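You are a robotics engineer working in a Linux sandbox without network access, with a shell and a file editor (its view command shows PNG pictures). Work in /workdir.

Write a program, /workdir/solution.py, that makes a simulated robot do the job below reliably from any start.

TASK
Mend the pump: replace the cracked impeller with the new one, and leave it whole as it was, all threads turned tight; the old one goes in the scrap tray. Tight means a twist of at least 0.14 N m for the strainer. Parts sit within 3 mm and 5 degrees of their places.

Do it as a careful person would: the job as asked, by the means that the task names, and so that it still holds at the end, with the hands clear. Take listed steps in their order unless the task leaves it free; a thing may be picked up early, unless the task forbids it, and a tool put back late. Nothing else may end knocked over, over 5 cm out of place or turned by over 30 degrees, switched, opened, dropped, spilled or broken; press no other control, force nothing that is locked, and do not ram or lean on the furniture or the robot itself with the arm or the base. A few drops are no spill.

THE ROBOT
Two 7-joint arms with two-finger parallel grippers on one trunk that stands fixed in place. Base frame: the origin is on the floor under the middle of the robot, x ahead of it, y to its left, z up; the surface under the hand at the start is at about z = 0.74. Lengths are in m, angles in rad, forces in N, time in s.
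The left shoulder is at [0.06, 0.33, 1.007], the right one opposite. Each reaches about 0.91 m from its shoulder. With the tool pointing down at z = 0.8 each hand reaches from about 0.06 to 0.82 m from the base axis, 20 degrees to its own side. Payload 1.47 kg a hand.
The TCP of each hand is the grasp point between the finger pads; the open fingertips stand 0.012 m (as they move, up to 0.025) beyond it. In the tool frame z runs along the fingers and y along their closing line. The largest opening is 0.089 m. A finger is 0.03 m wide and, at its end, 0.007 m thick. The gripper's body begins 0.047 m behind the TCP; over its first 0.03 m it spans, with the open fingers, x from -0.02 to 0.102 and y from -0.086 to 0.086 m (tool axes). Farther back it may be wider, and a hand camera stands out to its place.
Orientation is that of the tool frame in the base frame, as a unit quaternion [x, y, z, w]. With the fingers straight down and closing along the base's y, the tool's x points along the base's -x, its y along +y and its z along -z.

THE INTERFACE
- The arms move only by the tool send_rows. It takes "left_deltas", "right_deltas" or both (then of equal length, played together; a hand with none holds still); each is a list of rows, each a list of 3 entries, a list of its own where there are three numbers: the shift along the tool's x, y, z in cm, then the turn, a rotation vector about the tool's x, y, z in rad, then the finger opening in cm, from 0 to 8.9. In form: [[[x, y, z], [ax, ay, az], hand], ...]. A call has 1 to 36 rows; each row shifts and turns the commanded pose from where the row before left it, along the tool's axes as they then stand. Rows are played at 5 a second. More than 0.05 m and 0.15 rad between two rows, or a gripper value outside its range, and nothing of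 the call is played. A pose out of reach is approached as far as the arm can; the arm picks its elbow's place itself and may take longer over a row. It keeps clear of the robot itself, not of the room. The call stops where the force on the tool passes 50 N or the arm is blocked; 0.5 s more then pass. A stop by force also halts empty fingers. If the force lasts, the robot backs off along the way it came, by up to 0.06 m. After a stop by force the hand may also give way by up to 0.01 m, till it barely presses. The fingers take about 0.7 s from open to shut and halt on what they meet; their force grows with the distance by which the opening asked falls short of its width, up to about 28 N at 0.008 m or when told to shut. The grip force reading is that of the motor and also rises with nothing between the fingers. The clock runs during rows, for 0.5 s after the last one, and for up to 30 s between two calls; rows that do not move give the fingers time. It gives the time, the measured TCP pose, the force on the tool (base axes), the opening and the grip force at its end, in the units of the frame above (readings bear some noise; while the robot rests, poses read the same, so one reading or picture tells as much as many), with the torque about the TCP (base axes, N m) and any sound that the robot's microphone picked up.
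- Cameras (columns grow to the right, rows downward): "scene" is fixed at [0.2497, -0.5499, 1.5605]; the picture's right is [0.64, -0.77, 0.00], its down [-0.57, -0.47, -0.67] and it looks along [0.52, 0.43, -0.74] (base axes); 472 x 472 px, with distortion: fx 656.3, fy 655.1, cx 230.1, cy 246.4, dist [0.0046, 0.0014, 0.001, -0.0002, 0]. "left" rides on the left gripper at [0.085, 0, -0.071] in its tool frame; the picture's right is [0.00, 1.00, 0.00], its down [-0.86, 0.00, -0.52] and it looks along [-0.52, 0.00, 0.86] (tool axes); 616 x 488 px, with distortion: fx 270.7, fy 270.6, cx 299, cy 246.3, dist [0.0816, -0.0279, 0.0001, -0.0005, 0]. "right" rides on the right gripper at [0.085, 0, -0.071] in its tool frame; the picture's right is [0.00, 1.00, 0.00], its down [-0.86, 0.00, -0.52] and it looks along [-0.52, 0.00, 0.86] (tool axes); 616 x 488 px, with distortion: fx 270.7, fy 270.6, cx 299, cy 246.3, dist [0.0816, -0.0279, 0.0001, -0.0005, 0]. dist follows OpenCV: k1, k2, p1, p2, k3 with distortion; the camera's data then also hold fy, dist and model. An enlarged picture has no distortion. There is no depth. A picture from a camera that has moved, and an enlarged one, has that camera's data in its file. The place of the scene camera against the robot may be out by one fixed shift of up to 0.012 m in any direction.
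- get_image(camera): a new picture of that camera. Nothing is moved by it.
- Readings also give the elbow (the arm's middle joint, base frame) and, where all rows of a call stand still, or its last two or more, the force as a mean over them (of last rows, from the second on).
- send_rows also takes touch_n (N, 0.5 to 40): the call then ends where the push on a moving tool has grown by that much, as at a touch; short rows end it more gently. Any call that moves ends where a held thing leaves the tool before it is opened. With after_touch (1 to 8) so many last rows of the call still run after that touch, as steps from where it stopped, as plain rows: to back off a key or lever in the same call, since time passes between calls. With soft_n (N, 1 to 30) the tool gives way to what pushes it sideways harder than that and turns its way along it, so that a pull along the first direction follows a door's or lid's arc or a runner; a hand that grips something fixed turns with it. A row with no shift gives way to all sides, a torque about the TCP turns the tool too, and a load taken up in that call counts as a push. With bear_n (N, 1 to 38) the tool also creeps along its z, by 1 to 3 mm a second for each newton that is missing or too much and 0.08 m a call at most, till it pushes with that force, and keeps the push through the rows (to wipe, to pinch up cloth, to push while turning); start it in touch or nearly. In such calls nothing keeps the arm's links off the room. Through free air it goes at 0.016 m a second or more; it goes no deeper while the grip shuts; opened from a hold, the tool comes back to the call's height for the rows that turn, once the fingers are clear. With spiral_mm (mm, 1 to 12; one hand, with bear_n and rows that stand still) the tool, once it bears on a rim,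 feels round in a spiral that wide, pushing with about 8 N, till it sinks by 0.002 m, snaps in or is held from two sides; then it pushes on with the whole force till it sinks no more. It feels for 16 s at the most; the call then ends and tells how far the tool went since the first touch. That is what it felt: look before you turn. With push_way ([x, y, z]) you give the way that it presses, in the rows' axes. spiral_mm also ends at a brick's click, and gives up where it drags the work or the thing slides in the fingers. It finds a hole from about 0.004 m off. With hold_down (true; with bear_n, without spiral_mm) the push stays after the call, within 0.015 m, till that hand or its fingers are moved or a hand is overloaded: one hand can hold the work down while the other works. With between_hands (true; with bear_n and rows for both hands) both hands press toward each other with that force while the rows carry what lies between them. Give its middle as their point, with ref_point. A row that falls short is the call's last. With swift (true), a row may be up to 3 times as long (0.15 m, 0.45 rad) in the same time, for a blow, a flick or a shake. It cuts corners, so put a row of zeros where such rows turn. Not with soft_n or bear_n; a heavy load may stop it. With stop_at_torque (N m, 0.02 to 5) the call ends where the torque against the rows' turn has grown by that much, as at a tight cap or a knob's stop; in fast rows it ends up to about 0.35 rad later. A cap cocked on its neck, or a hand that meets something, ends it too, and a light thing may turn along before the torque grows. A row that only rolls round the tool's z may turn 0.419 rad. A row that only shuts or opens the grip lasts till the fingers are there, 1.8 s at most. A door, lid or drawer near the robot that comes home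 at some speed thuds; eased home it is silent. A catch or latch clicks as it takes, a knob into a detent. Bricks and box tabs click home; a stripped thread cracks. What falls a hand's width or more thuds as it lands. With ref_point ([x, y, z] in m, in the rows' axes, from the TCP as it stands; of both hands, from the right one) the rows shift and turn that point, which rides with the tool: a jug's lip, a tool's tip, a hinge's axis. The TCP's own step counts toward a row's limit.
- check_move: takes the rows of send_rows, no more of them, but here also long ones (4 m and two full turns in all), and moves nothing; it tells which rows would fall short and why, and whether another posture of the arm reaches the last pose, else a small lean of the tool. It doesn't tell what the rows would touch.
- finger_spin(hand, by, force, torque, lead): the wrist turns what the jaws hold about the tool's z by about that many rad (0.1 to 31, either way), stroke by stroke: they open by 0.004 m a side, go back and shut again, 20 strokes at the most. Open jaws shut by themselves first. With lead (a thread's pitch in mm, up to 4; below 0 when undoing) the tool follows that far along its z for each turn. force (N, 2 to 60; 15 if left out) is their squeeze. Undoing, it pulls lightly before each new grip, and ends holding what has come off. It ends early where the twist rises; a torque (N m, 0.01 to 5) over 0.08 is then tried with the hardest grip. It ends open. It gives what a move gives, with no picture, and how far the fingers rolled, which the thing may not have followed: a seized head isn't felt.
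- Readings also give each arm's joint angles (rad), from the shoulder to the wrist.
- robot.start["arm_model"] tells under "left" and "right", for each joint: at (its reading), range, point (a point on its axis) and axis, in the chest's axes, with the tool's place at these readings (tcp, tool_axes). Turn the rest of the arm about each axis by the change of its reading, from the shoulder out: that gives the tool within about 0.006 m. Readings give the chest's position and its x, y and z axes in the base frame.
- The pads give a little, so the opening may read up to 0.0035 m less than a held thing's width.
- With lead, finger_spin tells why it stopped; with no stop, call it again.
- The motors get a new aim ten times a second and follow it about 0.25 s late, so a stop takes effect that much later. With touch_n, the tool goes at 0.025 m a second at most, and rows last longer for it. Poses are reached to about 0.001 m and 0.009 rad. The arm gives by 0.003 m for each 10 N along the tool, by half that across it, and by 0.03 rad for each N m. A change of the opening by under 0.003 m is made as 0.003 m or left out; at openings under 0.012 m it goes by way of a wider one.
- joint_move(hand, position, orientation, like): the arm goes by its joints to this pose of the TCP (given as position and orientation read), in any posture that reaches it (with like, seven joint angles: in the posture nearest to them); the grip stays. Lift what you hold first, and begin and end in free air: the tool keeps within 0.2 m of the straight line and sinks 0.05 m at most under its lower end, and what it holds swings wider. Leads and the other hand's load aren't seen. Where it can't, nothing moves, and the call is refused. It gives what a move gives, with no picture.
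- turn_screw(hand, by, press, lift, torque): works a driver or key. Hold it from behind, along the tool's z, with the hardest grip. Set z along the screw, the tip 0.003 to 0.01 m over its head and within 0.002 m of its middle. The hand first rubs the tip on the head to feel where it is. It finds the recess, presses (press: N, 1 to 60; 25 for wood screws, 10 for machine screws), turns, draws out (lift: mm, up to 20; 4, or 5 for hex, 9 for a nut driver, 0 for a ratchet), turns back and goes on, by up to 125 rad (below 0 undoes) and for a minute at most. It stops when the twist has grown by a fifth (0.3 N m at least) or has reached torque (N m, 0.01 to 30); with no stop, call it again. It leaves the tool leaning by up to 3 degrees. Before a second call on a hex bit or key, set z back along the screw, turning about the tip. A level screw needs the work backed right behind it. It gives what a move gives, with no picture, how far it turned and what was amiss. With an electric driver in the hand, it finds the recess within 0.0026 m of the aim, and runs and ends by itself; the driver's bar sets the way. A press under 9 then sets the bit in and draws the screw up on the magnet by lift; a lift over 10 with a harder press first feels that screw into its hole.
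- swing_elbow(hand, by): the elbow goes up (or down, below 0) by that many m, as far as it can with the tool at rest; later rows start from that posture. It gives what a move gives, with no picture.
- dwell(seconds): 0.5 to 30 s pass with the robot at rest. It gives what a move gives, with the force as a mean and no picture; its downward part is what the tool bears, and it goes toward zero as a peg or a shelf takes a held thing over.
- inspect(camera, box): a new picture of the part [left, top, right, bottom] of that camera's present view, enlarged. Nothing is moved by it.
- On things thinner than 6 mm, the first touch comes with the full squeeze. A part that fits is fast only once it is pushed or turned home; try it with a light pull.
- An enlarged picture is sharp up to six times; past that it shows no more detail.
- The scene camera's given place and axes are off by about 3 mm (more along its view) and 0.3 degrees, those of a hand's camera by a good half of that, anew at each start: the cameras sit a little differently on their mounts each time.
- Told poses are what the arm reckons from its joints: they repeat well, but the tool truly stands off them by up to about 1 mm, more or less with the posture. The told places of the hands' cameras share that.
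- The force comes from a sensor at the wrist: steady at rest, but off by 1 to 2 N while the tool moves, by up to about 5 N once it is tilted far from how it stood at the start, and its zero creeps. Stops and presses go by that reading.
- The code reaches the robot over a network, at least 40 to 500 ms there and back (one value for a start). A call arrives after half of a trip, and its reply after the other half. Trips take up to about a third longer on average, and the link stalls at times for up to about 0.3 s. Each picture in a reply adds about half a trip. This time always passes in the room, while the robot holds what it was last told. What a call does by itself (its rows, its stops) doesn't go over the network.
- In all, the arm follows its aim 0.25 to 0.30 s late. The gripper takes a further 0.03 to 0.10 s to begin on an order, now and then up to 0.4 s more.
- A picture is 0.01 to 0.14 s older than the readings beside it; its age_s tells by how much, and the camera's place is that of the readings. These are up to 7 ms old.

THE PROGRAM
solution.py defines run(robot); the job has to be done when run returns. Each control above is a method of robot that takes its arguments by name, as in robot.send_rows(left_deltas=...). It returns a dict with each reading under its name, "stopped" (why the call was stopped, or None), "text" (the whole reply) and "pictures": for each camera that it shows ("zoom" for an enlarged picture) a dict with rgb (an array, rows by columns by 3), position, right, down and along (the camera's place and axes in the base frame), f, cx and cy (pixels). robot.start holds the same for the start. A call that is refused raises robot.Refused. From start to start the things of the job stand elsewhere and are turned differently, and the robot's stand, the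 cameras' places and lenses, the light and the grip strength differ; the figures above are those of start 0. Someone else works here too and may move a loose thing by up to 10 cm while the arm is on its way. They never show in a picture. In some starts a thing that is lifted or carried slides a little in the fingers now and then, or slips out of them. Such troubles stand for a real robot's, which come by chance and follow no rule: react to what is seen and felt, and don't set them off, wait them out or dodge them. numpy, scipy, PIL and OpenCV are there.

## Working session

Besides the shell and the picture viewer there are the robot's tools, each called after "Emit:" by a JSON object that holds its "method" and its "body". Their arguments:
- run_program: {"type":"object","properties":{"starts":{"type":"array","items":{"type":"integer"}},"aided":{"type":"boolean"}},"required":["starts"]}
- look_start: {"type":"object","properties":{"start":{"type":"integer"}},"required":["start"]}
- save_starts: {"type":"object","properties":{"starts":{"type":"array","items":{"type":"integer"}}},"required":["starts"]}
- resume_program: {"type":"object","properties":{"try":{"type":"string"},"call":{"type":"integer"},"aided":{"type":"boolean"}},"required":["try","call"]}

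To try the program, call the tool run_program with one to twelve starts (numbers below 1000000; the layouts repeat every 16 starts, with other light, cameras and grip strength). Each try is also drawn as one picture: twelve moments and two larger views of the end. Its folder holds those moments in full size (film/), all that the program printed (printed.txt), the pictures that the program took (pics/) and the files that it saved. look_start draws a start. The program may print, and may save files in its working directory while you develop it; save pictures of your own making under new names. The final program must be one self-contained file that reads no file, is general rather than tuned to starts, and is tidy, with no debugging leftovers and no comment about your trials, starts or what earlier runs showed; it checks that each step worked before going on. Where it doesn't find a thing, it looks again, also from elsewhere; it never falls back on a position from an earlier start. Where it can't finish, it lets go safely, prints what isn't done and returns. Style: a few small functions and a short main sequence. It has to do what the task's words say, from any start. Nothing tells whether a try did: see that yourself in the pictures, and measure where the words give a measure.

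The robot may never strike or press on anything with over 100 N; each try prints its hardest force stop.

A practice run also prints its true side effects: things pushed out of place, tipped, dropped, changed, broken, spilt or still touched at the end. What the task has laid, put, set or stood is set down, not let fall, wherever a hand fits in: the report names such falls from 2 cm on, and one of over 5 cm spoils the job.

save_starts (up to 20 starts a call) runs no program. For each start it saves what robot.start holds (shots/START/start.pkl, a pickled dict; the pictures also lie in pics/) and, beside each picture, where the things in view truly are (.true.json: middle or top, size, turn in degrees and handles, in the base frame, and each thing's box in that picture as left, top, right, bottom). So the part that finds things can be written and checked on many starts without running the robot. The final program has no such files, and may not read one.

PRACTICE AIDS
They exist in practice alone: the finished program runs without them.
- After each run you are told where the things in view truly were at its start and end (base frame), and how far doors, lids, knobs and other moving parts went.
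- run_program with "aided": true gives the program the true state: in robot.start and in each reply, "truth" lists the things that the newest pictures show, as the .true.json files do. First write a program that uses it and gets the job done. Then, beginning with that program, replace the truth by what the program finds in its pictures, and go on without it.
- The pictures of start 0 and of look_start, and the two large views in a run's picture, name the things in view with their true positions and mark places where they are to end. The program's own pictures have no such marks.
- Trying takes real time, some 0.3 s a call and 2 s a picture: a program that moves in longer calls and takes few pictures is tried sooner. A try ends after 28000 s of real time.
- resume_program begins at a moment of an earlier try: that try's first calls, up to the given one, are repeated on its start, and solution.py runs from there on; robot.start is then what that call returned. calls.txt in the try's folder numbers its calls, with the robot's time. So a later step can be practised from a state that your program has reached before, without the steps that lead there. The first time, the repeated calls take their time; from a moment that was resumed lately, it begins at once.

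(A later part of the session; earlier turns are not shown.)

```bash
cd /workdir && cat dev/p2_v1.py
```

```text
class Camera:
    """One of the robot's cameras; hand is the hand that it rides on."""

    def __init__(self, robot, name, hand=None):
        self.robot, self.name, self.hand = robot, name, hand
        self.offset, self.table_rgb = np.zeros(3), None
        self.last = self.view_of(robot.start["pictures"][name])
        self.table_rgb = self.last.table_rgb

    def view_of(self, picture):
        if self.hand is None:
            return View(picture, self.table_rgb)
        position, axes = self.hand.position, self.hand.axes
        fingers = [position + np.array(list(product(*box))) @ axes.T for box in gripper_boxes(self.hand.gap)]
        return View(picture, self.table_rgb, axes @ self.offset, fingers)

    def look(self):
        self.last = self.view_of(self.robot.get_image(camera=self.name)["pictures"][self.name])
        return self.last

    def enlarge(self, point, half):
        """An enlarged view of what lies within half of a point in the last view."""
        size = np.array(self.last.clear.shape[::-1])
        depth = max((point - self.last.eye) @ self.last.axes[2], 0.05)
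        span = size * np.clip(2 * half * self.last.picture["f"] / depth / size[1], 1 / 6, 0.8)
        corner = np.clip(self.last.project(point) - span / 2, 0, size - span)
        box = [int(value) for value in (*corner, *(corner + span))]
        return self.view_of(self.robot.inspect(camera=self.name, box=box)["pictures"]["zoom"])


# ---------------------------------------------------------------- moving

SHUT = 0.0
OPEN = 0.089
REACH = 0.642           # from shoulder to wrist
CRUISE = TABLE + 0.21   # the TCP's height when it passes over the pump
HOVER = 0.04            # the TCP's height over a part that it looks at


def yaw_of(axes):
    return np.arctan2(-axes[0, 1], axes[1, 1])


def pointing_down(yaw):
    return turned(yaw * UP) @ np.diag([-1.0, 1.0, -1.0])


@dataclass
class Load:
    """A part in the fingers: its middle and its axis in the tool frame, and its twist less the tool's yaw."""
    part: Part
    centre: np.ndarray
    axis: np.ndarray
    twist: float = 0.0


class Hand:
    """One arm with its gripper and camera."""

    def __init__(self, robot, side):
        self.robot, self.side, self.sign = robot, side, 1 if side == "left" else -1
        self.shoulder = np.array([0.06, 0.33 * self.sign, 1.007])
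        self.opening, self.load = OPEN, None
        self.read(robot.start)
        self.camera = Camera(robot, side, self)

    def read(self, reply):
        self.position = np.array(reply[self.side + "_position"])
        self.axes = Rotation.from_quat(reply[self.side + "_orientation"]).as_matrix()
        self.gap = reply[self.side + "_opening"]
        self.wrist = reply[self.side + "_joint angles"][6]
        return reply["stopped"]

    def heading(self, position):
        x, y, _ = position - self.shoulder
        return np.arctan2(y, x)

    def facing(self, position, roll=0.9):
        """Tool axes pointing down, with the wrist so far round from where the camera faces the shoulder."""
        return pointing_down(self.heading(position) + self.sign * roll)

    def roll(self, position, axes):
        """The reverse of facing. The wrist's end stops lie on both sides of roll 0."""
        return self.sign * (yaw_of(axes) - self.heading(position)) % (2 * np.pi)

    def stretch(self, position, axes):
        arm = position - 0.247 * axes[:, 2] - self.shoulder
        along = arm @ axes[:, 2]
        return np.hypot(np.linalg.norm(arm - along * axes[:, 2]) - 0.076, along)

    def lean(self, position, axes):
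        """The least rotation, away from the shoulder, that brings the tool into reach of a place."""
        outward = unit(np.cross(position - self.shoulder, UP))
        for angle in np.arange(0, 0.7, 0.02):
            if self.stretch(position, turned(angle * outward) @ axes) <= REACH:
                break
        return angle * outward

    def leaning(self, position, axes):
        return turned(self.lean(position, axes)) @ axes

    def send(self, rows, **options):
        """Play rows and tell why they were stopped. Raises a mishap when the load is gone."""
        rows = [[(100 * shift).tolist(), turn.tolist(), round(100 * self.opening, 2)] for shift, turn in rows]
        stopped = None
        while rows and not stopped:
            stopped = self.read(self.robot.send_rows(**{self.side + "_deltas": rows[:36]}, **options))
            rows = rows[36:]
        if self.load and (self.gap < 0.5 * self.load.part.width or "left the tool" in (stopped or "")):
            part, self.load = self.load.part, None
            raise Mishap(f"the {part.name} slipped out of the fingers")
        return stopped

    def rows(self, position, axes, step):
        """Rows along a straight line, with the wrist rolling the way round that its stops allow."""
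        roll = self.wrist + np.pi + wrapped(self.roll(self.position, self.axes) - self.wrist - np.pi)
        yaw = self.sign * (self.roll(position, axes) - roll) + self.heading(position) - self.heading(self.position)
        if abs(wrapped(yaw)) < 0.1 and apart(position, self.position) < 0.03:
            yaw = wrapped(yaw)
        tilt = Rotation.from_matrix(self.axes.T @ turned(-yaw * UP) @ axes).as_rotvec()
        way = position - self.position
        count = int(max(np.linalg.norm(way) / step, (abs(yaw) + np.linalg.norm(tilt)) / 0.13)) + 1
        frames = [turned(t * yaw * UP) @ self.axes @ turned(t * tilt) for t in np.linspace(0, 1, count + 1)]
        return [(a.T @ way / count, Rotation.from_matrix(a.T @ b).as_rotvec()) for a, b in zip(frames, frames[1:])]

    def move(self, position, axes, step=0.025):
        """Go straight to a pose through free air."""
        stopped = self.send(self.rows(position, axes, step))
        if stopped or np.linalg.norm(position - self.position) > 0.012:
            raise Mishap(f"the {self.side} hand did not get to {position.round(3)}: {stopped or 'out of reach'}")

    def feel(self, position, axes, step=0.003, touch_n=4, **options):
        """Go slowly to a pose, and tell whether something was touched on the way."""
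        return bool(self.send(self.rows(position, axes, step), touch_n=touch_n, **options))

    def wait(self, rows=1, **options):
        return self.send([(np.zeros(3), np.zeros(3))] * rows, **options)

    def set_opening(self, opening):
        self.opening = min(opening, OPEN)
        self.wait()

    def release(self):
        self.load = None
        self.set_opening(self.gap + 0.022)

    def rise(self, height, step=0.025):
        if self.position[2] < height - 0.003:
            above = np.array([*self.position[:2], height])
            self.move(above, self.leaning(above, self.axes), step)

    def spin(self, angle, **options):
        """Turn the strainer stroke by stroke, and tell why that stopped."""
        lead = np.sign(angle) * PITCH
        stopped = self.read(self.robot.finger_spin(hand=self.side, by=angle, lead=lead, force=20, **options))
        self.opening = self.gap
        return stopped or ""


# ---------------------------------------------------------------- the bench

PITCH = 2.0             # of the strainer's thread, in mm
TIGHT = 0.22            # N m
SURE = 0.36             # the least score of a fit that is believed
TRAY_FLOOR = 0.004
CELL = 0.005
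CELLS = grid(np.array([0.6, 0.0, TABLE]), 0.65, CELL)


def bare_table(views):
    """The cells in which at least one of the views shows the bare table top."""
    bare = np.uint8(sum(view.sample(view.masks["table"], CELLS) > 0.5 for view in views) > 0)
    return cv2.morphologyEx(cv2.morphologyEx(bare, cv2.MORPH_OPEN, disc(1)), cv2.MORPH_CLOSE, disc(1)) > 0


class Bench:
    """The robot's hands and cameras, and what they have found out about the things on the table."""

    def __init__(self, robot):
        self.hands = [Hand(robot, "left"), Hand(robot, "right")]
        self.cameras = [hand.camera for hand in self.hands] + [Camera(robot, "scene")]
        self.bare = bare_table([camera.last for camera in self.cameras])
        self.pump = self.fitter = self.tray = None
        self.poses, self.twists = {}, {}

    def survey(self):
        """New views from all cameras; returns the cells that are bare now."""
        bare = bare_table([camera.look() for camera in self.cameras])
        self.bare |= bare
        return bare

    def on_pump(self, pose):
        return self.pump is not None and apart(pose.centre, self.pump) < 0.02

    def in_tray(self, pose):
        return self.tray is not None and apart(pose.centre, self.tray) < 0.04

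    def seated(self, part):
        return Pose(np.array([*self.pump[:2], part.seat + part.height / 2]), UP)

    def obstacles(self, bare, but=None):
        """Points that stand for the things on the table, except for the part in pose but."""
        taken = ~bare
        for pose in self.poses.values():
            taken |= apart(CELLS, pose.centre) < 0.025
        if but is not None:
            taken &= apart(CELLS, but.centre) > 0.04
        low = apart(CELLS, self.tray) < 0.08 if self.tray is not None else np.zeros_like(taken)
        from_pump = apart(CELLS, self.pump)
        layers = ((0.02, taken), (0.05, taken & ~low), (0.09, taken & ~low), (0.06, from_pump < 0.085),
                  (0.10, from_pump < 0.065), (0.14, from_pump < 0.035), (0.17, from_pump < 0.035))
        return np.concatenate([CELLS[cells] + height * UP for height, cells in layers])

    def travel(self, hand, position, axes):
        """Take a hand to a pose: up, across and down, with the other hand out of the way."""
        for other in self.hands:
            home = np.array([0.30, 0.36 * other.sign, 1.12])
            if other is not hand and apart(other.position, home) > 0.02:
                self.cross(other, home, other.facing(home, 0.5))
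        self.cross(hand, position, axes)

    def cross(self, hand, position, axes):
        line = np.linspace(hand.position, position, 20)
        height = CRUISE if self.pump is None or apart(line, self.pump).min() < 0.18 else TABLE + 0.125
        if apart(hand.position, position) > 0.03 or abs(wrapped(yaw_of(axes) - yaw_of(hand.axes))) > 0.2:
            hand.rise(height)
            above = np.array([*position[:2], max(height, position[2])])
            hand.move(above, hand.leaning(above, axes))
        hand.move(position, hand.leaning(position, axes))


def clearance(obstacles, position, axes, opening):
    """The room that the gripper has at the side when it comes down to a pose."""
    near = (obstacles[apart(obstacles, position) < 0.2] - position) @ axes
    body = ((-0.035, 0.11), (-0.06, 0.06), (-0.2, -0.04))
    room = 0.05
    for xs, ys, zs in gripper_boxes(opening) + [body]:
        x, y, _ = near[near[:, 2] < zs[1]].T
        dx, dy = np.abs(x - np.mean(xs)) - np.ptp(xs) / 2, np.abs(y - np.mean(ys)) - np.ptp(ys) / 2
        room = np.maximum(dx, dy).min(initial=room)
    return room


# ---------------------------------------------------------------- finding

def viewpoints(bench):
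    """Look from where the cameras are, then from one place after another; yields after each look."""
    bench.survey()
    yield
    middle = bench.pump if bench.pump is not None else np.array([0.55, 0.0, 0.0])
    for x, y, roll in ((-0.18, 0.0, 0.9), (-0.04, 0.12, 3.6), (-0.15, 0.3, 0.6), (-0.25, 0.1, 3.1)):
        for hand in sorted(bench.hands, key=lambda hand: apart(hand.shoulder, middle)):
            place = np.array([middle[0] + x, middle[1] + y * hand.sign, TABLE + 0.32])
            hand.opening = OPEN
            bench.travel(hand, place, hand.facing(place, roll))
            bench.survey()
            yield


def spot(bench, part, foot, allowed):
    """The best fit of a part, with its foot at that height, among the patches of its colour."""
    patches = [(rank, place, camera) for camera in bench.cameras
               for rank, place in blobs(camera.last, part.colour, part.radius, foot + part.height / 2) if allowed(place)]
    best = Pose(None, None)
    for _, place, camera in sorted(patches, key=lambda patch: -patch[0])[:5]:
        pose = fit(camera.enlarge(place, part.radius + 0.04), part, [Pose(place, UP)], 0.025)
        best = max(best, pose, key=lambda pose: pose.score)
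        if best.score > SURE + 0.15:
            break
    return best if best.score > SURE else None


def measure(bench, hand, part, pose):
    """A close look at a part that is thought to have this pose; returns its true pose and the view."""
    bench.bare |= bare_table([hand.camera.look()])
    view = hand.camera.enlarge(pose.centre, part.radius + 0.022)
    lifts = np.arange(0, 0.016, 0.003) if bench.on_pump(pose) else [0]
    found = fit(view, part, [Pose(pose.centre + lift * UP, pose.axis) for lift in lifts], 0.025)
    if found.score < SURE:
        raise Mishap(f"the {part.name} is not where it was thought to be")
    if bench.on_pump(found):
        sight = found.centre - view.eye
        found.centre = view.eye + sight * ((bench.pump - view.eye)[:2] @ sight[:2]) / (sight[:2] @ sight[:2])
    return found, view


def over(part, pose):
    return pose.centre + (part.height / 2 + HOVER) * UP


def find_pump(bench):
    """Find the pump by its strainer. Two looks from opposite sides also tell the camera's error."""
    for _ in viewpoints(bench):
        pose = spot(bench, STRAINER, STRAINER.seat, lambda place: 0.3 < place[0] < 0.8 and abs(place[1]) < 0.5)
        if pose is None:
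            continue
        hand = min(bench.hands, key=lambda hand: apart(hand.shoulder, pose.centre))
        looks = []
        try:
            for roll in (np.pi / 2, np.pi / 2, 3 * np.pi / 2):
                place = over(STRAINER, pose)
                bench.travel(hand, place, hand.facing(place, roll))
                pose, _ = measure(bench, hand, STRAINER, pose)
                looks.append(pose.centre)
        except Mishap as mishap:
            print(f"{mishap}; looking again")
            continue
        bench.pump, bench.fitter = (looks[1] + looks[2]) / 2, hand
        hand.camera.offset = hand.axes.T @ (bench.pump - looks[2])
        bench.poses.update({part: bench.seated(part) for part in (STRAINER, COVER, OLD)})
        return
    raise Failure("the pump was not found")


def find(bench, part):
    """Where a part is; it is searched for when that is not known."""
    if part not in bench.poses:
        for _ in viewpoints(bench):
            near_bare = CELLS[bench.bare]
            pose = spot(bench, part, TABLE, lambda place: apart(near_bare, place).min() < 0.05 and 0.25 < place[0] < 0.85)
            if pose:
                bench.poses[part] = pose
                break
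        else:
            raise Failure(f"the {part.name} was not found")
    return bench.poses[part]


def tray_in(bench, view):
    """The middle of the scrap tray, if the view shows all or most of it."""
    red = np.uint8(view.sample(view.masks["red"], CELLS + 0.014 * UP) > 0.5)
    count, labels = cv2.connectedComponents(cv2.morphologyEx(red, cv2.MORPH_OPEN, disc(1)))
    for label in range(1, count):
        points = CELLS[labels == label]
        (x, y), sides, _ = cv2.minAreaRect(np.float32(points[:, :2]))
        if 0.075 < min(sides) < 0.125 and 0.095 < max(sides) < 0.14 and len(points) * CELL ** 2 > 0.005:
            if apart((x, y), bench.pump) > 0.1:
                return np.array([x, y, TABLE + TRAY_FLOOR])
    return None


def find_tray(bench):
    for _ in viewpoints(bench):
        for camera in bench.cameras:
            bench.tray = tray_in(bench, camera.last)
            if bench.tray is not None:
                return
    raise Failure("the scrap tray was not found")


# ---------------------------------------------------------------- handling

def approach_opening(part):
    return min(part.width + 0.024, OPEN)


def grip_point(part, pose):
    return pose.centre + (part.grip - part.height / 2) * UP


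def best_grasp(bench, part, pose, wanted):
    """The hand and the tool axes that take a part with most room and least lean; wanted is preferred."""
    position, obstacles = grip_point(part, pose), bench.obstacles(bench.bare, pose)
    if bench.on_pump(pose):
        return bench.fitter, bench.fitter.facing(position)
    choices = []
    for hand, roll in product(bench.hands, np.arange(0.5, 5.8, 0.2)):
        axes = hand.leaning(position + 0.02 * UP, hand.facing(position, roll))
        room = clearance(obstacles, position, axes, approach_opening(part))
        tilt = np.abs(axes[2, :2]) @ (0.1, 0.3)
        choices.append((min(room, 0.025) - tilt - 0.001 * abs(roll - 0.9) + 0.012 * (hand is wanted), hand, axes))
    return max(choices, key=lambda choice: choice[0])[1:]


def hover(bench, hand, part, pose, axes):
    """Bring the open hand right over a part; returns the part's pose and the last view of it."""
    hand.opening = approach_opening(part)
    for _ in range(3):
        bench.travel(hand, over(part, pose), axes)
        expected, (pose, view) = pose, measure(bench, hand, part, pose)
        if apart(pose.centre, expected.centre) < 0.004:
            break
    return pose, view


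def pick(bench, part, wanted):
    """Take a part and lift it clear; returns the hand that holds it."""
    pose = find(bench, part)
    del bench.poses[part]
    hand, axes = best_grasp(bench, part, pose, wanted)
    pose, view = hover(bench, hand, part, pose, axes)
    angle = twist(view, pose, part) if part.marks else 0.0
    if bench.on_pump(pose):
        bench.twists.setdefault(part.seat, angle)
    if hand.feel(grip_point(part, pose), axes):
        raise Mishap(f"the fingers met something on their way down to the {part.name}")
    offset = hand.axes.T @ (pose.centre - hand.position) * (1, 0, 1)
    load = Load(part, offset, axes.T @ UP, angle - yaw_of(hand.axes))
    if part is STRAINER and bench.on_pump(pose):
        unscrew(hand)
    hand.set_opening(SHUT)
    if abs(hand.gap - part.width) > 0.005:
        raise Mishap(f"the fingers did not close on the {part.name}")
    hand.load = load
    if bench.on_pump(pose):
        hand.rise(CRUISE, 0.005)
    return hand


def unscrew(hand):
    for _ in range(3):
        if "come off" in hand.spin(-25):
            return
    raise Failure("the strainer does not come off its thread")


def placing(hand, foot, yaw):
    """The tool's pose, at that yaw, that stands its load upright with its foot at a place."""
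    axes = pointing_down(yaw)
    axes = Rotation.align_vectors([UP], [axes @ hand.load.axis])[0].as_matrix() @ axes
    return foot + hand.load.part.height / 2 * UP - axes @ hand.load.centre, axes


def put_down(bench, hand, foot, yaw):
    """Lower the load till it stands, let go and look where it is."""
    part = hand.load.part
    position, axes = placing(hand, foot, yaw)
    axes = hand.leaning(position, axes)
    bench.travel(hand, position + 0.03 * UP, axes)
    if not hand.feel(position - 0.012 * UP, axes, 0.002, 3) or hand.position[2] > position[2] + 0.02:
        raise Mishap(f"the {part.name} did not meet the surface where it should")
    hand.release()
    pose = Pose(foot + part.height / 2 * UP, UP)
    hand.rise(over(part, pose)[2])
    bench.poses[part], _ = measure(bench, hand, part, pose)


def set_aside(bench, hand):
    """Stand the load on a bare patch of the table that both hands reach."""
    start = np.array([bench.pump[0] - 0.2, bench.pump[1], TABLE])
    position, axes = placing(hand, start, yaw_of(hand.facing(start)))
    if apart(hand.position, bench.pump) < 0.18:
        bench.travel(hand, np.array([*position[:2], CRUISE]), axes)
    obstacles = bench.obstacles(bench.survey())
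    choices = []
    for foot in grid(start, 0.2, 0.02).reshape(-1, 3):
        if all(0.25 < apart(foot, other.shoulder) < 0.66 for other in bench.hands):
            room = apart(obstacles, foot).min()
            choices.append((min(room, 0.1) - 0.05 * apart(foot, hand.position), foot))
    foot = max(choices, key=lambda choice: choice[0])[1]
    put_down(bench, hand, foot, yaw_of(hand.facing(foot)))


def scrap(bench, hand):
    """Stand the load in the scrap tray, or where the other hand can take it over."""
    yaw = yaw_of(hand.facing(bench.tray))
    position, axes = placing(hand, bench.tray, yaw)
    if np.linalg.norm(hand.lean(position, axes)) > 0.2:
        return set_aside(bench, hand)
    bench.travel(hand, position + 0.15 * UP, axes)
    tray = tray_in(bench, hand.camera.look())
    if tray is None:
        set_aside(bench, hand)
        return find_tray(bench)
    bench.tray, moved = tray, apart(tray, bench.tray) > 0.025
    return scrap(bench, hand) if moved else put_down(bench, hand, tray, yaw)


def mount(bench, hand):
    """Lower the load onto the pump, turned as the part there was, or hand it over for a better hold."""
    part = hand.load.part
    if hand is not bench.fitter or hand.load.axis[2] > -0.999:
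        return set_aside(bench, hand)
    yaw = yaw_of(hand.facing(bench.pump, 1.1))
    if part.marks:
        yaw += wrapped(bench.twists[part.seat] - hand.load.twist - yaw, 2 * np.pi / part.repeats)
    position, axes = placing(hand, np.array([*bench.pump[:2], part.seat]), yaw)
    bench.travel(hand, np.array([*position[:2], CRUISE]), axes)
    hand.feel(position - 0.003 * UP, axes, 0.001, 8, soft_n=1)
    if hand.position[2] > position[2] + (0.016 if part is STRAINER else 0.003):
        hand.wait(10, bear_n=5, spiral_mm=4)
    if hand.position[2] > position[2] + (0.02 if part is STRAINER else 0.01):
        hand.rise(CRUISE, 0.005)
        return set_aside(bench, hand)
    hand.release()
    hand.rise(over(part, bench.seated(part))[2])
    bench.poses[part], _ = measure(bench, hand, part, bench.seated(part))


def above_seat(bench, part):
    """How far a part is from lying home on the pump."""
    return np.linalg.norm(find(bench, part).centre - bench.seated(part).centre)


def bring(bench, part, put, done, wanted=None):
    """Take a part and put it somewhere, again and again until done() says that it is there."""
    hand = None
    for _ in range(10):
        try:
            if hand is None or hand.load is None:
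                if done():
                    return
                hand = pick(bench, part, wanted)
            put(bench, hand)
        except Mishap as mishap:
            print(f"{mishap}; trying again")
    raise Failure(f"the {part.name} could not be put in its place")


def tighten(bench):
    """Screw the strainer down until it is tight, and see that it has gone all the way."""
    hand = bench.fitter
    for _ in range(4):
        pose = bench.poses[STRAINER]
        position = grip_point(STRAINER, pose)
        hand.opening = approach_opening(STRAINER)
        bench.travel(hand, over(STRAINER, pose), hand.facing(position, 3.1))
        hand.feel(position, hand.facing(position, 3.1))
        tight = "torque asked for" in hand.spin(25, torque=TIGHT)
        hand.release()
        hand.rise(over(STRAINER, pose)[2])
        bench.poses[STRAINER], _ = measure(bench, hand, STRAINER, bench.seated(STRAINER))
        if tight and above_seat(bench, STRAINER) < 0.0025:
            return
    raise Failure("the strainer is not screwed tight")


def mend(bench):
    find_pump(bench)
    for part in (STRAINER, COVER):
        bring(bench, part, set_aside, lambda: not bench.on_pump(find(bench, part)))
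    find_tray(bench)
    nearest = min(bench.hands, key=lambda hand: apart(hand.shoulder, bench.tray))
    bring(bench, OLD, scrap, lambda: bench.in_tray(find(bench, OLD)), nearest)
    for part, play in ((NEW, 0.0025), (COVER, 0.0025), (STRAINER, 0.014)):
        bring(bench, part, mount, lambda: above_seat(bench, part) < play, bench.fitter)
    tighten(bench)


def run(robot):
    bench = Bench(robot)
    try:
        mend(bench)
        print("The pump is mended.")
    except (Failure, Mishap) as failure:
        print(f"Not finished: {failure}.")
    for hand in bench.hands:
        hand.rise(CRUISE + 0.05)
```

```bash
cd /workdir && cat dev/shim.py dev/build.sh && ls dev runs
```

```text
# ======== development shim ========
import pickle, sys, traceback, json
np.set_printoptions(precision=4, suppress=True, linewidth=200)
_log = open('log.txt', 'w')
_truth = {}
def _w(*a): print(*a, file=_log, flush=True)
_print = print
def print(*a, **k):
    _print(*a, **k)
    if 'file' not in k: _print('PRINT', *a, file=_log, flush=True)
class _Spy:
    def __init__(s, r): s._r = r; s.start = r.start; s.Refused = r.Refused; s.n = 0; s.t=0
    def __getattr__(s, name):
        def f(**k):
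            r = getattr(s._r, name)(**k); s.n += 1; s.t=r.get('time',s.t)
            st = [x.name for x in traceback.extract_stack()[:-1]]; st = '>'.join(st[st.index('mend')+1:] if 'mend' in st else st[-3:])
            if name in ('send_rows', 'finger_spin', 'joint_move'):
                h = k.get('hand') or ('left' if 'left_deltas' in k else 'right')
                R = Rotation.from_quat(r[h+'_orientation']).as_matrix()
                ex = {a: b for a, b in r.items() if a not in ('text','truth','pictures','time','stopped') and not a.startswith(('left_','right_','chest','stopped')) and 'joints allow' not in a}
                _w(f"#{s.n} t={r['time']:.0f} {st} {h[0]} p={np.array(r[h+'_position'])} yaw={np.degrees(yaw_of(R)):.0f} tilt={np.degrees(np.arccos(min(1,-R[2,2]))):.1f} F={np.array(r[h+'_wrist_force'])} op={r[h+'_opening']} gf={r[h+'_gripper_force']} q7={r[h+'_joint angles'][6]:.2f}", ('STOP '+r['stopped'][:110]) if r['stopped'] else '', ex or '')
            if 'pictures' in r and r['pictures']: _state['n']=s.n
            for t in r.get('truth', []):
                if 'centre' in t:
                    o = _truth.get(t['name']); _truth[t['name']] = t
                    if o is None or o['centre'] != t['centre'] or o['tilt'] != t['tilt'] or o['yaw'] != t['yaw']:
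                        _w(f"    truth #{s.n} {t['name']} {t['centre']} yaw={t['yaw']} tilt={t['tilt']} z={t['foot_top_z']}")
            return r
        return f
_state={'n':0,'k':0}
_fit = fit
def fit(view, part, guesses, spread, *a, **k):
    p = _fit(view, part, guesses, spread, *a, **k); t = _truth.get(part.name); _state['k']+=1
    _w(f"    fit{_state['k']} #{_state['n']} {part.name} {p.centre} axis={p.axis.round(2)} score={p.score:.2f}", f"err={(p.centre-t['centre'])*1e3} tilt={t['tilt']}" if t else '')
    im = np.ascontiguousarray(view.picture['rgb'][:, :, ::-1]).copy()
    for u in view.project(outline(p, part, view.eye)[0]): cv2.circle(im, tuple(np.clip(u,-999,2000).round().astype(int)), 1, (0, 255, 0), -1)
    cv2.putText(im, f"#{_state['n']} {part.name} {p.score:.2f}", (5, 40), 0, 0.8, (0, 255, 255), 2)
    cv2.imwrite(f"fit{_state['k']:02d}.jpg", im)
    pickle.dump(dict(picture={a:b for a,b in view.picture.items()}, table=view.table_rgb, eye=view.eye, clear=np.packbits(view.clear>0), part=part.name, guesses=[(g.centre,g.axis) for g in guesses], spread=spread, truth=t, found=(p.centre,p.axis,p.score)), open(f"fit{_state['k']:02d}.pkl", 'wb'))
    return p
_run = run
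def run(robot):
    try: _run(_Spy(robot))
    except Exception: _w(traceback.format_exc()); raise
cd /workdir; if [ "$1" = final ]; then cat dev/p1.py dev/p2.py > solution.py; else cat dev/p1.py dev/p2.py dev/shim.py $1 > solution.py; fi; python3 -c "import ast;ast.parse(open('solution.py').read())"; wc -l solution.py
dev:
build.sh
calib.py
col.py
e1.py
e2.py
e3.py
e4.py
e5.py
e6.py
geo.py
lib.py
m.png
m2.png
mont.py
off.py
p1.py
p1_v1.py
p2.py
p2_v1.py
scenes0.png
scenes1.png
scores.py
shim.py
slides.py
t1.py
t2.py
t3.py
t4.py
t5.py

runs:
002_start7
003_start7
004_start7
005_start7
006_start7
007_start7
008_start7
009_start0
010_start0
010_start1
010_start2
010_start3
011_start10
011_start11
011_start12
011_start13
011_start14
011_start15
011_start4
011_start5
011_start6
011_start7
011_start8
011_start9
012_start16
012_start17
012_start18
012_start19
012_start20
012_start21
012_start22
012_start23
012_start24
012_start25
012_start26
012_start27
```

View /workdir/dev/scenes0.png

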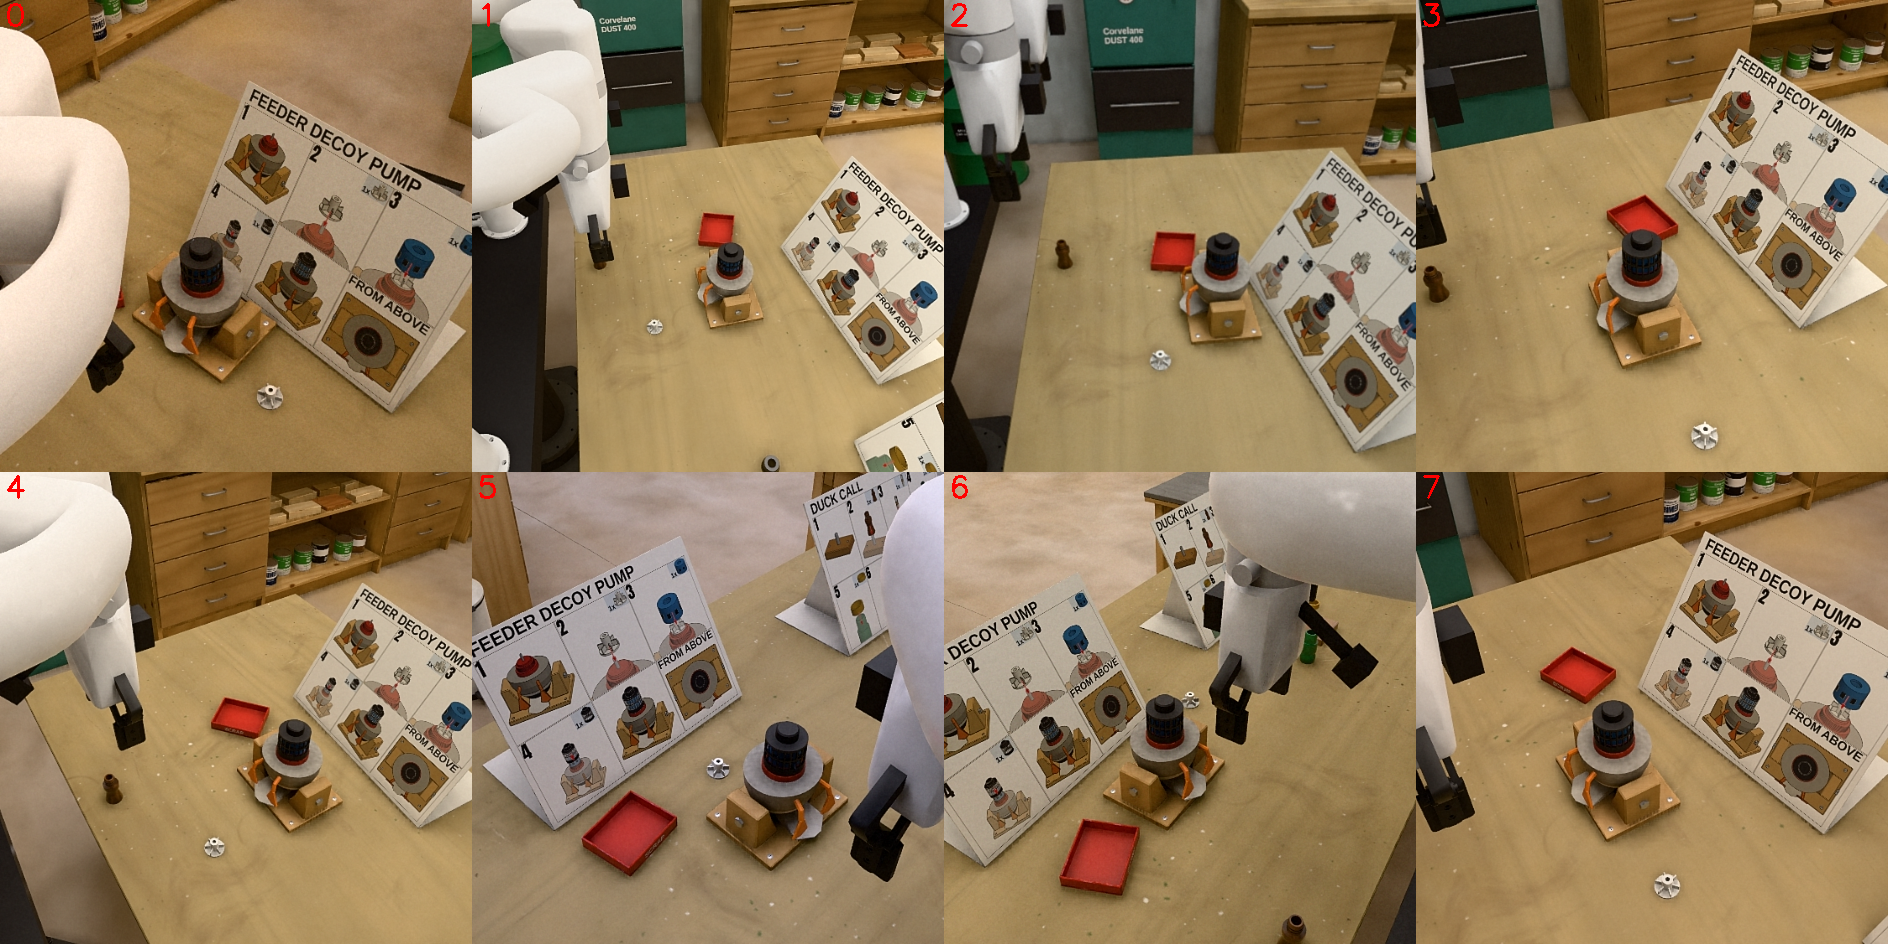

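```bash
cd /workdir && ls runs/012_start16 | head -20; grep -v "^    truth" runs/012_start16/log.txt | cut -c1-200 | head -70; cat dev/off.py; cat dev/t3.py
```

```text
calls.txt
film
film.png
fit01.jpg
fit01.pkl
fit02.jpg
fit02.pkl
fit03.jpg
fit03.pkl
fit04.jpg
fit04.pkl
fit05.jpg
fit05.pkl
fit06.jpg
fit06.pkl
fit07.jpg
fit07.pkl
fit08.jpg
fit08.pkl
fit09.jpg
    fit1 #4 strainer [ 0.6688 -0.1411  0.8825] axis=[0. 0. 1.] score=0.64 err=[-1.2 -1.1 -0.5] tilt=0
#5 t=5 find_pump>travel>cross>move>send l p=[0.2992 0.36   1.1192] yaw=36 tilt=0.3 F=[-0.1  0.1  0.1] op=0.0888 gf=0.0 q7=-2.30  
#6 t=6 find_pump>travel>cross>move>send l p=[0.3008 0.3596 1.1204] yaw=36 tilt=0.3 F=[ 0.1 -0.1  0. ] op=0.0888 gf=0.0 q7=-2.30  
#7 t=10 find_pump>travel>cross>move>send r p=[ 0.6691 -0.141   0.9549] yaw=-73 tilt=0.2 F=[0.1 0.  0.1] op=0.0888 gf=0.1 q7=-1.89  
#8 t=11 find_pump>travel>cross>move>send r p=[ 0.669  -0.1413  0.9547] yaw=-73 tilt=0.2 F=[0.  0.  0.1] op=0.0888 gf=0.1 q7=-1.89  
    fit2 #10 strainer [ 0.6698 -0.1408  0.8825] axis=[0. 0. 1.] score=0.51 err=[-0.2 -0.8 -0.5] tilt=0
#11 t=13 find_pump>travel>cross>move>send r p=[ 0.6698 -0.1407  0.9543] yaw=-73 tilt=0.2 F=[0.2 0.2 0. ] op=0.0888 gf=0.0 q7=-1.89  
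    fit3 #13 strainer [ 0.67   -0.1407  0.8825] axis=[0. 0. 1.] score=0.49 err=[-0.  -0.7 -0.5] tilt=0
#14 t=20 find_pump>travel>cross>move>send r p=[ 0.6695 -0.1403  0.9546] yaw=107 tilt=0.4 F=[ 0.1 -0.3  0.1] op=0.0888 gf=0.1 q7=1.13  
#15 t=21 find_pump>travel>cross>move>send r p=[ 0.6702 -0.1411  0.9548] yaw=107 tilt=0.2 F=[ 0.3  0.1 -0.5] op=0.0888 gf=0.0 q7=1.13  
    fit4 #17 strainer [ 0.6691 -0.1391  0.8825] axis=[0. 0. 1.] score=0.49 err=[-0.9  0.9 -0.5] tilt=0
#18 t=28 bring>pick>hover>travel>cross>move>send r p=[ 0.67   -0.1413  0.955 ] yaw=-34 tilt=0.2 F=[ 0.2 -0.1  0.1] op=0.0821 gf=0.0 q7=-2.54  
#19 t=29 bring>pick>hover>travel>cross>move>send r p=[ 0.6696 -0.1398  0.9556] yaw=-35 tilt=0.7 F=[-0.3  0.1 -0.6] op=0.0821 gf=0.0 q7=-2.53  
    fit5 #21 strainer [ 0.6692 -0.1399  0.8825] axis=[0. 0. 1.] score=0.50 err=[-0.75  0.1  -0.5 ] tilt=0
#22 t=36 bring>pick>feel>send r p=[ 0.67   -0.1395  0.8856] yaw=-34 tilt=0.3 F=[ 0.1  0.  -0.1] op=0.0821 gf=0.0 q7=-2.57  
#23 t=110 bring>pick>unscrew>spin r p=[ 0.6698 -0.1404  0.8917] yaw=-24 tilt=0.6 F=[-0.2  0.1 -0.2] op=0.0715 gf=0.0 q7=-2.34  {'fingers rolled': -15.882, 'strokes': 6}
#24 t=127 bring>pick>unscrew>spin r p=[ 0.6698 -0.1403  0.8989] yaw=6 tilt=0.8 F=[-0.4  0.  -0.4] op=0.0575 gf=27.4 q7=-2.80 STOP it has come off its thread and is still held {'fingers rolled': -3.665
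#25 t=128 bring>pick>set_opening>wait>send r p=[ 0.6697 -0.1403  0.8988] yaw=6 tilt=0.8 F=[-0.2  0.1 -0.5] op=0.0575 gf=27.0 q7=-2.80  
#26 t=131 bring>pick>rise>move>send r p=[ 0.6698 -0.1403  0.9505] yaw=6 tilt=0.8 F=[ 0.  -0.1 -0.7] op=0.0575 gf=27.5 q7=-2.81  
#27 t=134 bring>set_aside>travel>cross>move>send r p=[ 0.4695 -0.1412  0.9493] yaw=-26 tilt=0.1 F=[ 0.  -0.5 -0.9] op=0.0575 gf=27.6 q7=-2.27  
#28 t=135 bring>set_aside>travel>cross>move>send r p=[ 0.4704 -0.1404  0.9505] yaw=-26 tilt=0.1 F=[-0.1 -0.4 -0.6] op=0.0575 gf=27.8 q7=-2.27  
#32 t=139 bring>set_aside>put_down>travel>cross>move>send r p=[ 0.4697 -0.1401  0.8058] yaw=-27 tilt=0.2 F=[-0.1 -0.2 -0.5] op=0.0575 gf=26.9 q7=-2.13  
#33 t=143 bring>set_aside>put_down>feel>send r p=[ 0.4702 -0.1396  0.7776] yaw=-27 tilt=0.3 F=[ 0.  -0.2  0. ] op=0.0573 gf=27.5 q7=-2.08 STOP stopped in row 16 (right hand): the force on the tool cha
#34 t=144 bring>set_aside>put_down>release>set_opening>wait>send r p=[ 0.4696 -0.1403  0.7776] yaw=-27 tilt=0.3 F=[-0.1 -0.3  0. ] op=0.0796 gf=0.2 q7=-2.08  
#35 t=146 bring>set_aside>put_down>rise>move>send r p=[ 0.4694 -0.1403  0.8452] yaw=-27 tilt=0.3 F=[0.3 0.  0. ] op=0.0796 gf=0.0 q7=-2.17  
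    fit6 #37 strainer [ 0.4693 -0.139   0.7725] axis=[0. 0. 1.] score=0.54 err=[-0.65  0.    0.5 ] tilt=0
#38 t=149 bring>pick>hover>travel>cross>rise>move>send r p=[ 0.4696 -0.1404  0.9501] yaw=-27 tilt=0.3 F=[-0.3 -0.1 -0.3] op=0.0715 gf=0.2 q7=-2.25  
#39 t=151 bring>pick>hover>travel>cross>move>send r p=[ 0.6704 -0.1389  0.9494] yaw=-34 tilt=0.4 F=[-0.2 -0.1  0.4] op=0.0715 gf=0.0 q7=-2.13  
#40 t=152 bring>pick>hover>travel>cross>move>send r p=[ 0.6691 -0.1402  0.9344] yaw=-34 tilt=0.2 F=[ 0.  -0.8 -0.7] op=0.0715 gf=0.0 q7=-2.13  
    fit7 #42 pump cover [ 0.6692 -0.14    0.8785] axis=[0. 0. 1.] score=0.75 err=[-0.75  0.    0.5 ] tilt=0
#43 t=157 bring>pick>feel>send r p=[ 0.669 -0.14   0.896] yaw=-34 tilt=0.2 F=[-0.1 -0.3 -0.2] op=0.0715 gf=0.1 q7=-2.12  
#44 t=159 bring>pick>set_opening>wait>send r p=[ 0.6689 -0.14    0.8959] yaw=-34 tilt=0.3 F=[-0.3 -0.2  0. ] op=0.0483 gf=27.8 q7=-2.12  
#45 t=162 bring>pick>rise>move>send r p=[ 0.6692 -0.1404  0.9504] yaw=-34 tilt=0.3 F=[-0.2 -0.2 -0.3] op=0.0483 gf=27.5 q7=-2.13  
#46 t=164 bring>set_aside>travel>cross>move>send r p=[ 0.469  -0.1388  0.9486] yaw=-27 tilt=0.2 F=[-0.3 -0.5 -0.4] op=0.0483 gf=28.1 q7=-2.25  
#47 t=165 bring>set_aside>travel>cross>move>send r p=[ 0.4696 -0.1405  0.9507] yaw=-27 tilt=0.3 F=[-0.4 -0.5 -0.6] op=0.0483 gf=27.4 q7=-2.25  
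#51 t=170 bring>set_aside>put_down>travel>cross>move>send r p=[ 0.3895 -0.2396  0.8651] yaw=-36 tilt=0.4 F=[-0.3 -0.3 -0.5] op=0.0483 gf=27.7 q7=-2.35  
#52 t=171 bring>set_aside>put_down>travel>cross>move>send r p=[ 0.3883 -0.2392  0.8039] yaw=-36 tilt=0.3 F=[-0.1 -0.3 -0.2] op=0.0483 gf=27.3 q7=-2.29  
#53 t=175 bring>set_aside>put_down>feel>send r p=[ 0.39   -0.2404  0.774 ] yaw=-36 tilt=0.4 F=[ 0.  -0.1 -0.5] op=0.0483 gf=28.1 q7=-2.25 STOP stopped in row 17 (right hand): the force on the tool cha
#54 t=177 bring>set_aside>put_down>release>set_opening>wait>send r p=[ 0.39   -0.2404  0.7739] yaw=-36 tilt=0.4 F=[-0.2 -0.4 -0.1] op=0.0704 gf=0.1 q7=-2.25  
#55 t=178 bring>set_aside>put_down>rise>move>send r p=[ 0.3903 -0.2398  0.8132] yaw=-36 tilt=0.4 F=[-0.2 -0.1 -0.2] op=0.0704 gf=0.0 q7=-2.31  
    fit8 #57 pump cover [ 0.3899 -0.2399  0.7565] axis=[0. 0. 1.] score=0.81 err=[-1.05  0.1   0.5 ] tilt=0
#61 t=182 bring>pick>hover>travel>cross>rise>move>send r p=[ 0.3899 -0.2395  0.9496] yaw=-36 tilt=0.4 F=[ 0.2 -0.1 -0.3] op=0.0384 gf=0.1 q7=-2.36  
#62 t=185 bring>pick>hover>travel>cross>move>send r p=[ 0.6707 -0.1394  0.9497] yaw=-34 tilt=0.3 F=[-0.1 -0.2 -0.1] op=0.0384 gf=0.0 q7=-2.14  
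#63 t=186 bring>pick>hover>travel>cross>move>send r p=[ 0.6688 -0.1402  0.9304] yaw=-34 tilt=0.4 F=[-0.1  0.1 -0.7] op=0.0384 gf=0.1 q7=-2.14  
    fit9 #65 cracked impeller [ 0.6694 -0.1399  0.8795] axis=[0. 0. 1.] score=0.59 err=[-0.55  0.1   0.5 ] tilt=0
#66 t=190 bring>pick>feel>send r p=[ 0.6699 -0.1401  0.9079] yaw=-34 tilt=0.2 F=[-0.3 -0.2  0. ] op=0.0384 gf=0.1 q7=-2.13  
#67 t=191 bring>pick>set_opening>wait>send r p=[ 0.6699 -0.14    0.908 ] yaw=-34 tilt=0.2 F=[-0.2 -0.3  0. ] op=0.0147 gf=27.7 q7=-2.13  
#68 t=194 bring>pick>rise>move>send r p=[ 0.6699 -0.1397  0.9509] yaw=-34 tilt=0.2 F=[-0.2 -0.1 -0.7] op=0.0147 gf=28.1 q7=-2.14  
#69 t=196 bring>scrap>travel>cross>move>send r p=[0.6017 0.0464 0.948 ] yaw=-17 tilt=0.5 F=[ 0.  -0.4 -0.7] op=0.0147 gf=28.0 q7=-2.12  
#70 t=197 bring>scrap>travel>cross>move>send r p=[0.6021 0.0469 0.9349] yaw=-17 tilt=0.3 F=[-0.4  0.  -0.5] op=0.0147 gf=27.8 q7=-2.10  
#72 t=200 bring>scrap>put_down>travel>cross>move>send r p=[0.6103 0.0422 0.8131] yaw=-17 tilt=0.1 F=[-0.5  0.   0.1] op=0.0147 gf=27.6 q7=-2.09  
#73 t=204 bring>scrap>put_down>feel>send r p=[0.6112 0.0424 0.7839] yaw=-17 tilt=0.4 F=[-0.2 -0.2  0.2] op=0.0147 gf=27.2 q7=-2.09 STOP stopped in row 18 (right hand): the force on the tool changed by
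#74 t=205 bring>scrap>put_down>release>set_opening>wait>send r p=[0.6106 0.042  0.784 ] yaw=-17 tilt=0.4 F=[-0.3 -0.1 -0.4] op=0.0368 gf=0.1 q7=-2.09  
#75 t=206 bring>scrap>put_down>rise>move>send r p=[0.6107 0.0422 0.8071] yaw=-17 tilt=0.4 F=[ 0.1 -0.1 -0.5] op=0.0368 gf=0.0 q7=-2.10  
    fit10 #77 cracked impeller [0.6109 0.0432 0.7555] axis=[0. 0. 1.] score=0.63 err=[-0.0756  0.2459  0.5   ] tilt=0
    fit11 #81 new impeller [ 0.6276 -0.2921  0.7515] axis=[0. 0. 1.] score=0.74 err=[-3.4  3.9  0.5] tilt=0
#82 t=211 bring>pick>hover>travel>cross>rise>move>send r p=[0.6105 0.0419 0.9494] yaw=-17 tilt=0.4 F=[ 0.   0.  -0.2] op=0.04 gf=0.1 q7=-2.13  
#83 t=219 bring>pick>hover>travel>cross>move>send r p=[ 0.6265 -0.2909  0.9512] yaw=83 tilt=0.2 F=[-0.2  0.  -0.2] op=0.04 gf=0.0 q7=1.68  
#84 t=221 bring>pick>hover>travel>cross>move>send r p=[ 0.628  -0.2918  0.8028] yaw=83 tilt=0.4 F=[-0.1 -0.2 -0.2] op=0.04 gf=0.1 q7=1.60  
    fit12 #86 new impeller [ 0.6352 -0.3097  0.7515] axis=[0. 0. 1.] score=0.00 err=[ 87.2 -63.7   0.5] tilt=0
PRINT the new impeller is not where it was thought to be; trying again
    fit13 #90 new impeller [ 0.545  -0.2434  0.7515] axis=[0. 0. 1.] score=0.74 err=[-3.   2.6  0.5] tilt=0
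#91 t=226 bring>pick>hover>travel>cross>rise>move>send r p=[ 0.6285 -0.2922  0.9489] yaw=83 tilt=0.3 F=[-0.7  0.2 -0.4] op=0.04 gf=0.1 q7=1.66  
#92 t=228 bring>pick>hover>travel>cross>move>send r p=[ 0.5451 -0.2428  0.9506] yaw=55 tilt=0.3 F=[ 0.2 -0.2 -0.6] op=0.04 gf=0.0 q7=2.33  
#93 t=230 bring>pick>hover>travel>cross>move>send r p=[ 0.5447 -0.2447  0.8024] yaw=55 tilt=0.3 F=[-0.2 -0.1 -0.3] op=0.04 gf=0.0 q7=2.23  
    fit14 #95 new impeller [ 0.5473 -0.2463  0.7515] axis=[0. 0. 1.] score=0.67 err=[-0.7 -0.3  0.5] tilt=0
#96 t=234 bring>pick>feel>send r p=[ 0.548  -0.2455  0.7811] yaw=55 tilt=0.4 F=[-0.1 -0.1 -0.2] op=0.04 gf=0.0 q7=2.20  
#97 t=235 bring>pick>set_opening>wait>send r p=[ 0.5473 -0.2463  0.7811] yaw=55 tilt=0.5 F=[-0.2  0.  -0.1] op=0.0147 gf=27.5 q7=2.20  
#98 t=237 bring>mount>travel>cross>rise>move>send r p=[ 0.5481 -0.246   0.9493] yaw=55 tilt=0.5 F=[-0.4  0.  -0.5] op=0.0147 gf=27.7 q7=2.32  
#99 t=245 bring>mount>travel>cross>move>send r p=[ 0.6695 -0.1411  0.9486] yaw=-73 tilt=0.4 F=[-0.1 -0.3 -0.3] op=0.0145 gf=27.6 q7=-1.51  
import pickle,glob,sys,time,numpy as np,cv2
exec(open('/workdir/dev/p1.py').read())
np.set_printoptions(precision=1,suppress=True,linewidth=200)
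PARTS={p.name:p for p in (NEW,OLD,COVER,STRAINER)}
def loadfit(f):
    d=pickle.load(open(f,'rb')); v=View(d['picture'],d['table'],d['eye']-np.array(d['picture']['position']))
    c=np.unpackbits(d['clear'])[:v.clear.size].reshape(v.clear.shape).astype(np.float32); v.clear=c
    v.masks={k:m*c for k,m in v.masks.items()}
    return d,v,PARTS[d['part']]
def ov(v,p,part,txt=''):
    im=np.ascontiguousarray(v.picture['rgb'][:,:,::-1]).copy()
    for u in v.project(outline(p,part,v.eye)[0]): cv2.circle(im,tuple(np.clip(u,-999,2000).round().astype(int)),1,(0,255,0),-1)
    cv2.putText(im,f"{txt} {p.score:.2f}",(5,40),0,0.8,(0,255,255),2); return im
exec(open('/workdir/dev/off.py').read())
import collections
for run in sys.argv[1:]:
    res=collections.defaultdict(list); t0=time.time(); n=0
    for f in sorted(glob.glob(run+'/fit*.pkl'))[:24]:
        d,v,part=loadfit(f); t=d['truth']
        if not t or np.linalg.norm(d['found'][0]-t['centre'])>0.02: continue
        g=Pose(*d['guesses'][0]); n+=1
        p=fit(v,part,[Pose(g.centre+z*UP,UP) for z in(-.004,.004,.008)]+resting(part,g.centre,ground(part,g)),0.025)
        true=np.array(t['centre'],float); true[2]=t['foot_top_z'][0]+part.height/2
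        e=(p.centre-true); far=np.linalg.norm(p.centre-v.eye)>0.25
        if abs(np.degrees(p.tilt)-t['tilt'])>(12 if far else 3): print('  BAD',f,part.name,far,f"{p.score:.2f} tilt {np.degrees(p.tilt):.0f} true {t['tilt']}")
        elif not far: res[part.name[:3]].append([p.score*100,np.degrees(p.tilt),e[2]*1e3])
    print(run[5:],' '.join(f"{k}: s{np.min(r,0)[0]:.0f}-{np.max(r,0)[0]:.0f} t{np.max(r,0)[1]:.1f} z{np.min(r,0)[2]:.1f}..{np.max(r,0)[2]:.1f} |" for k,r in res.items()),f"{(time.time()-t0)/n:.1f}s")
```

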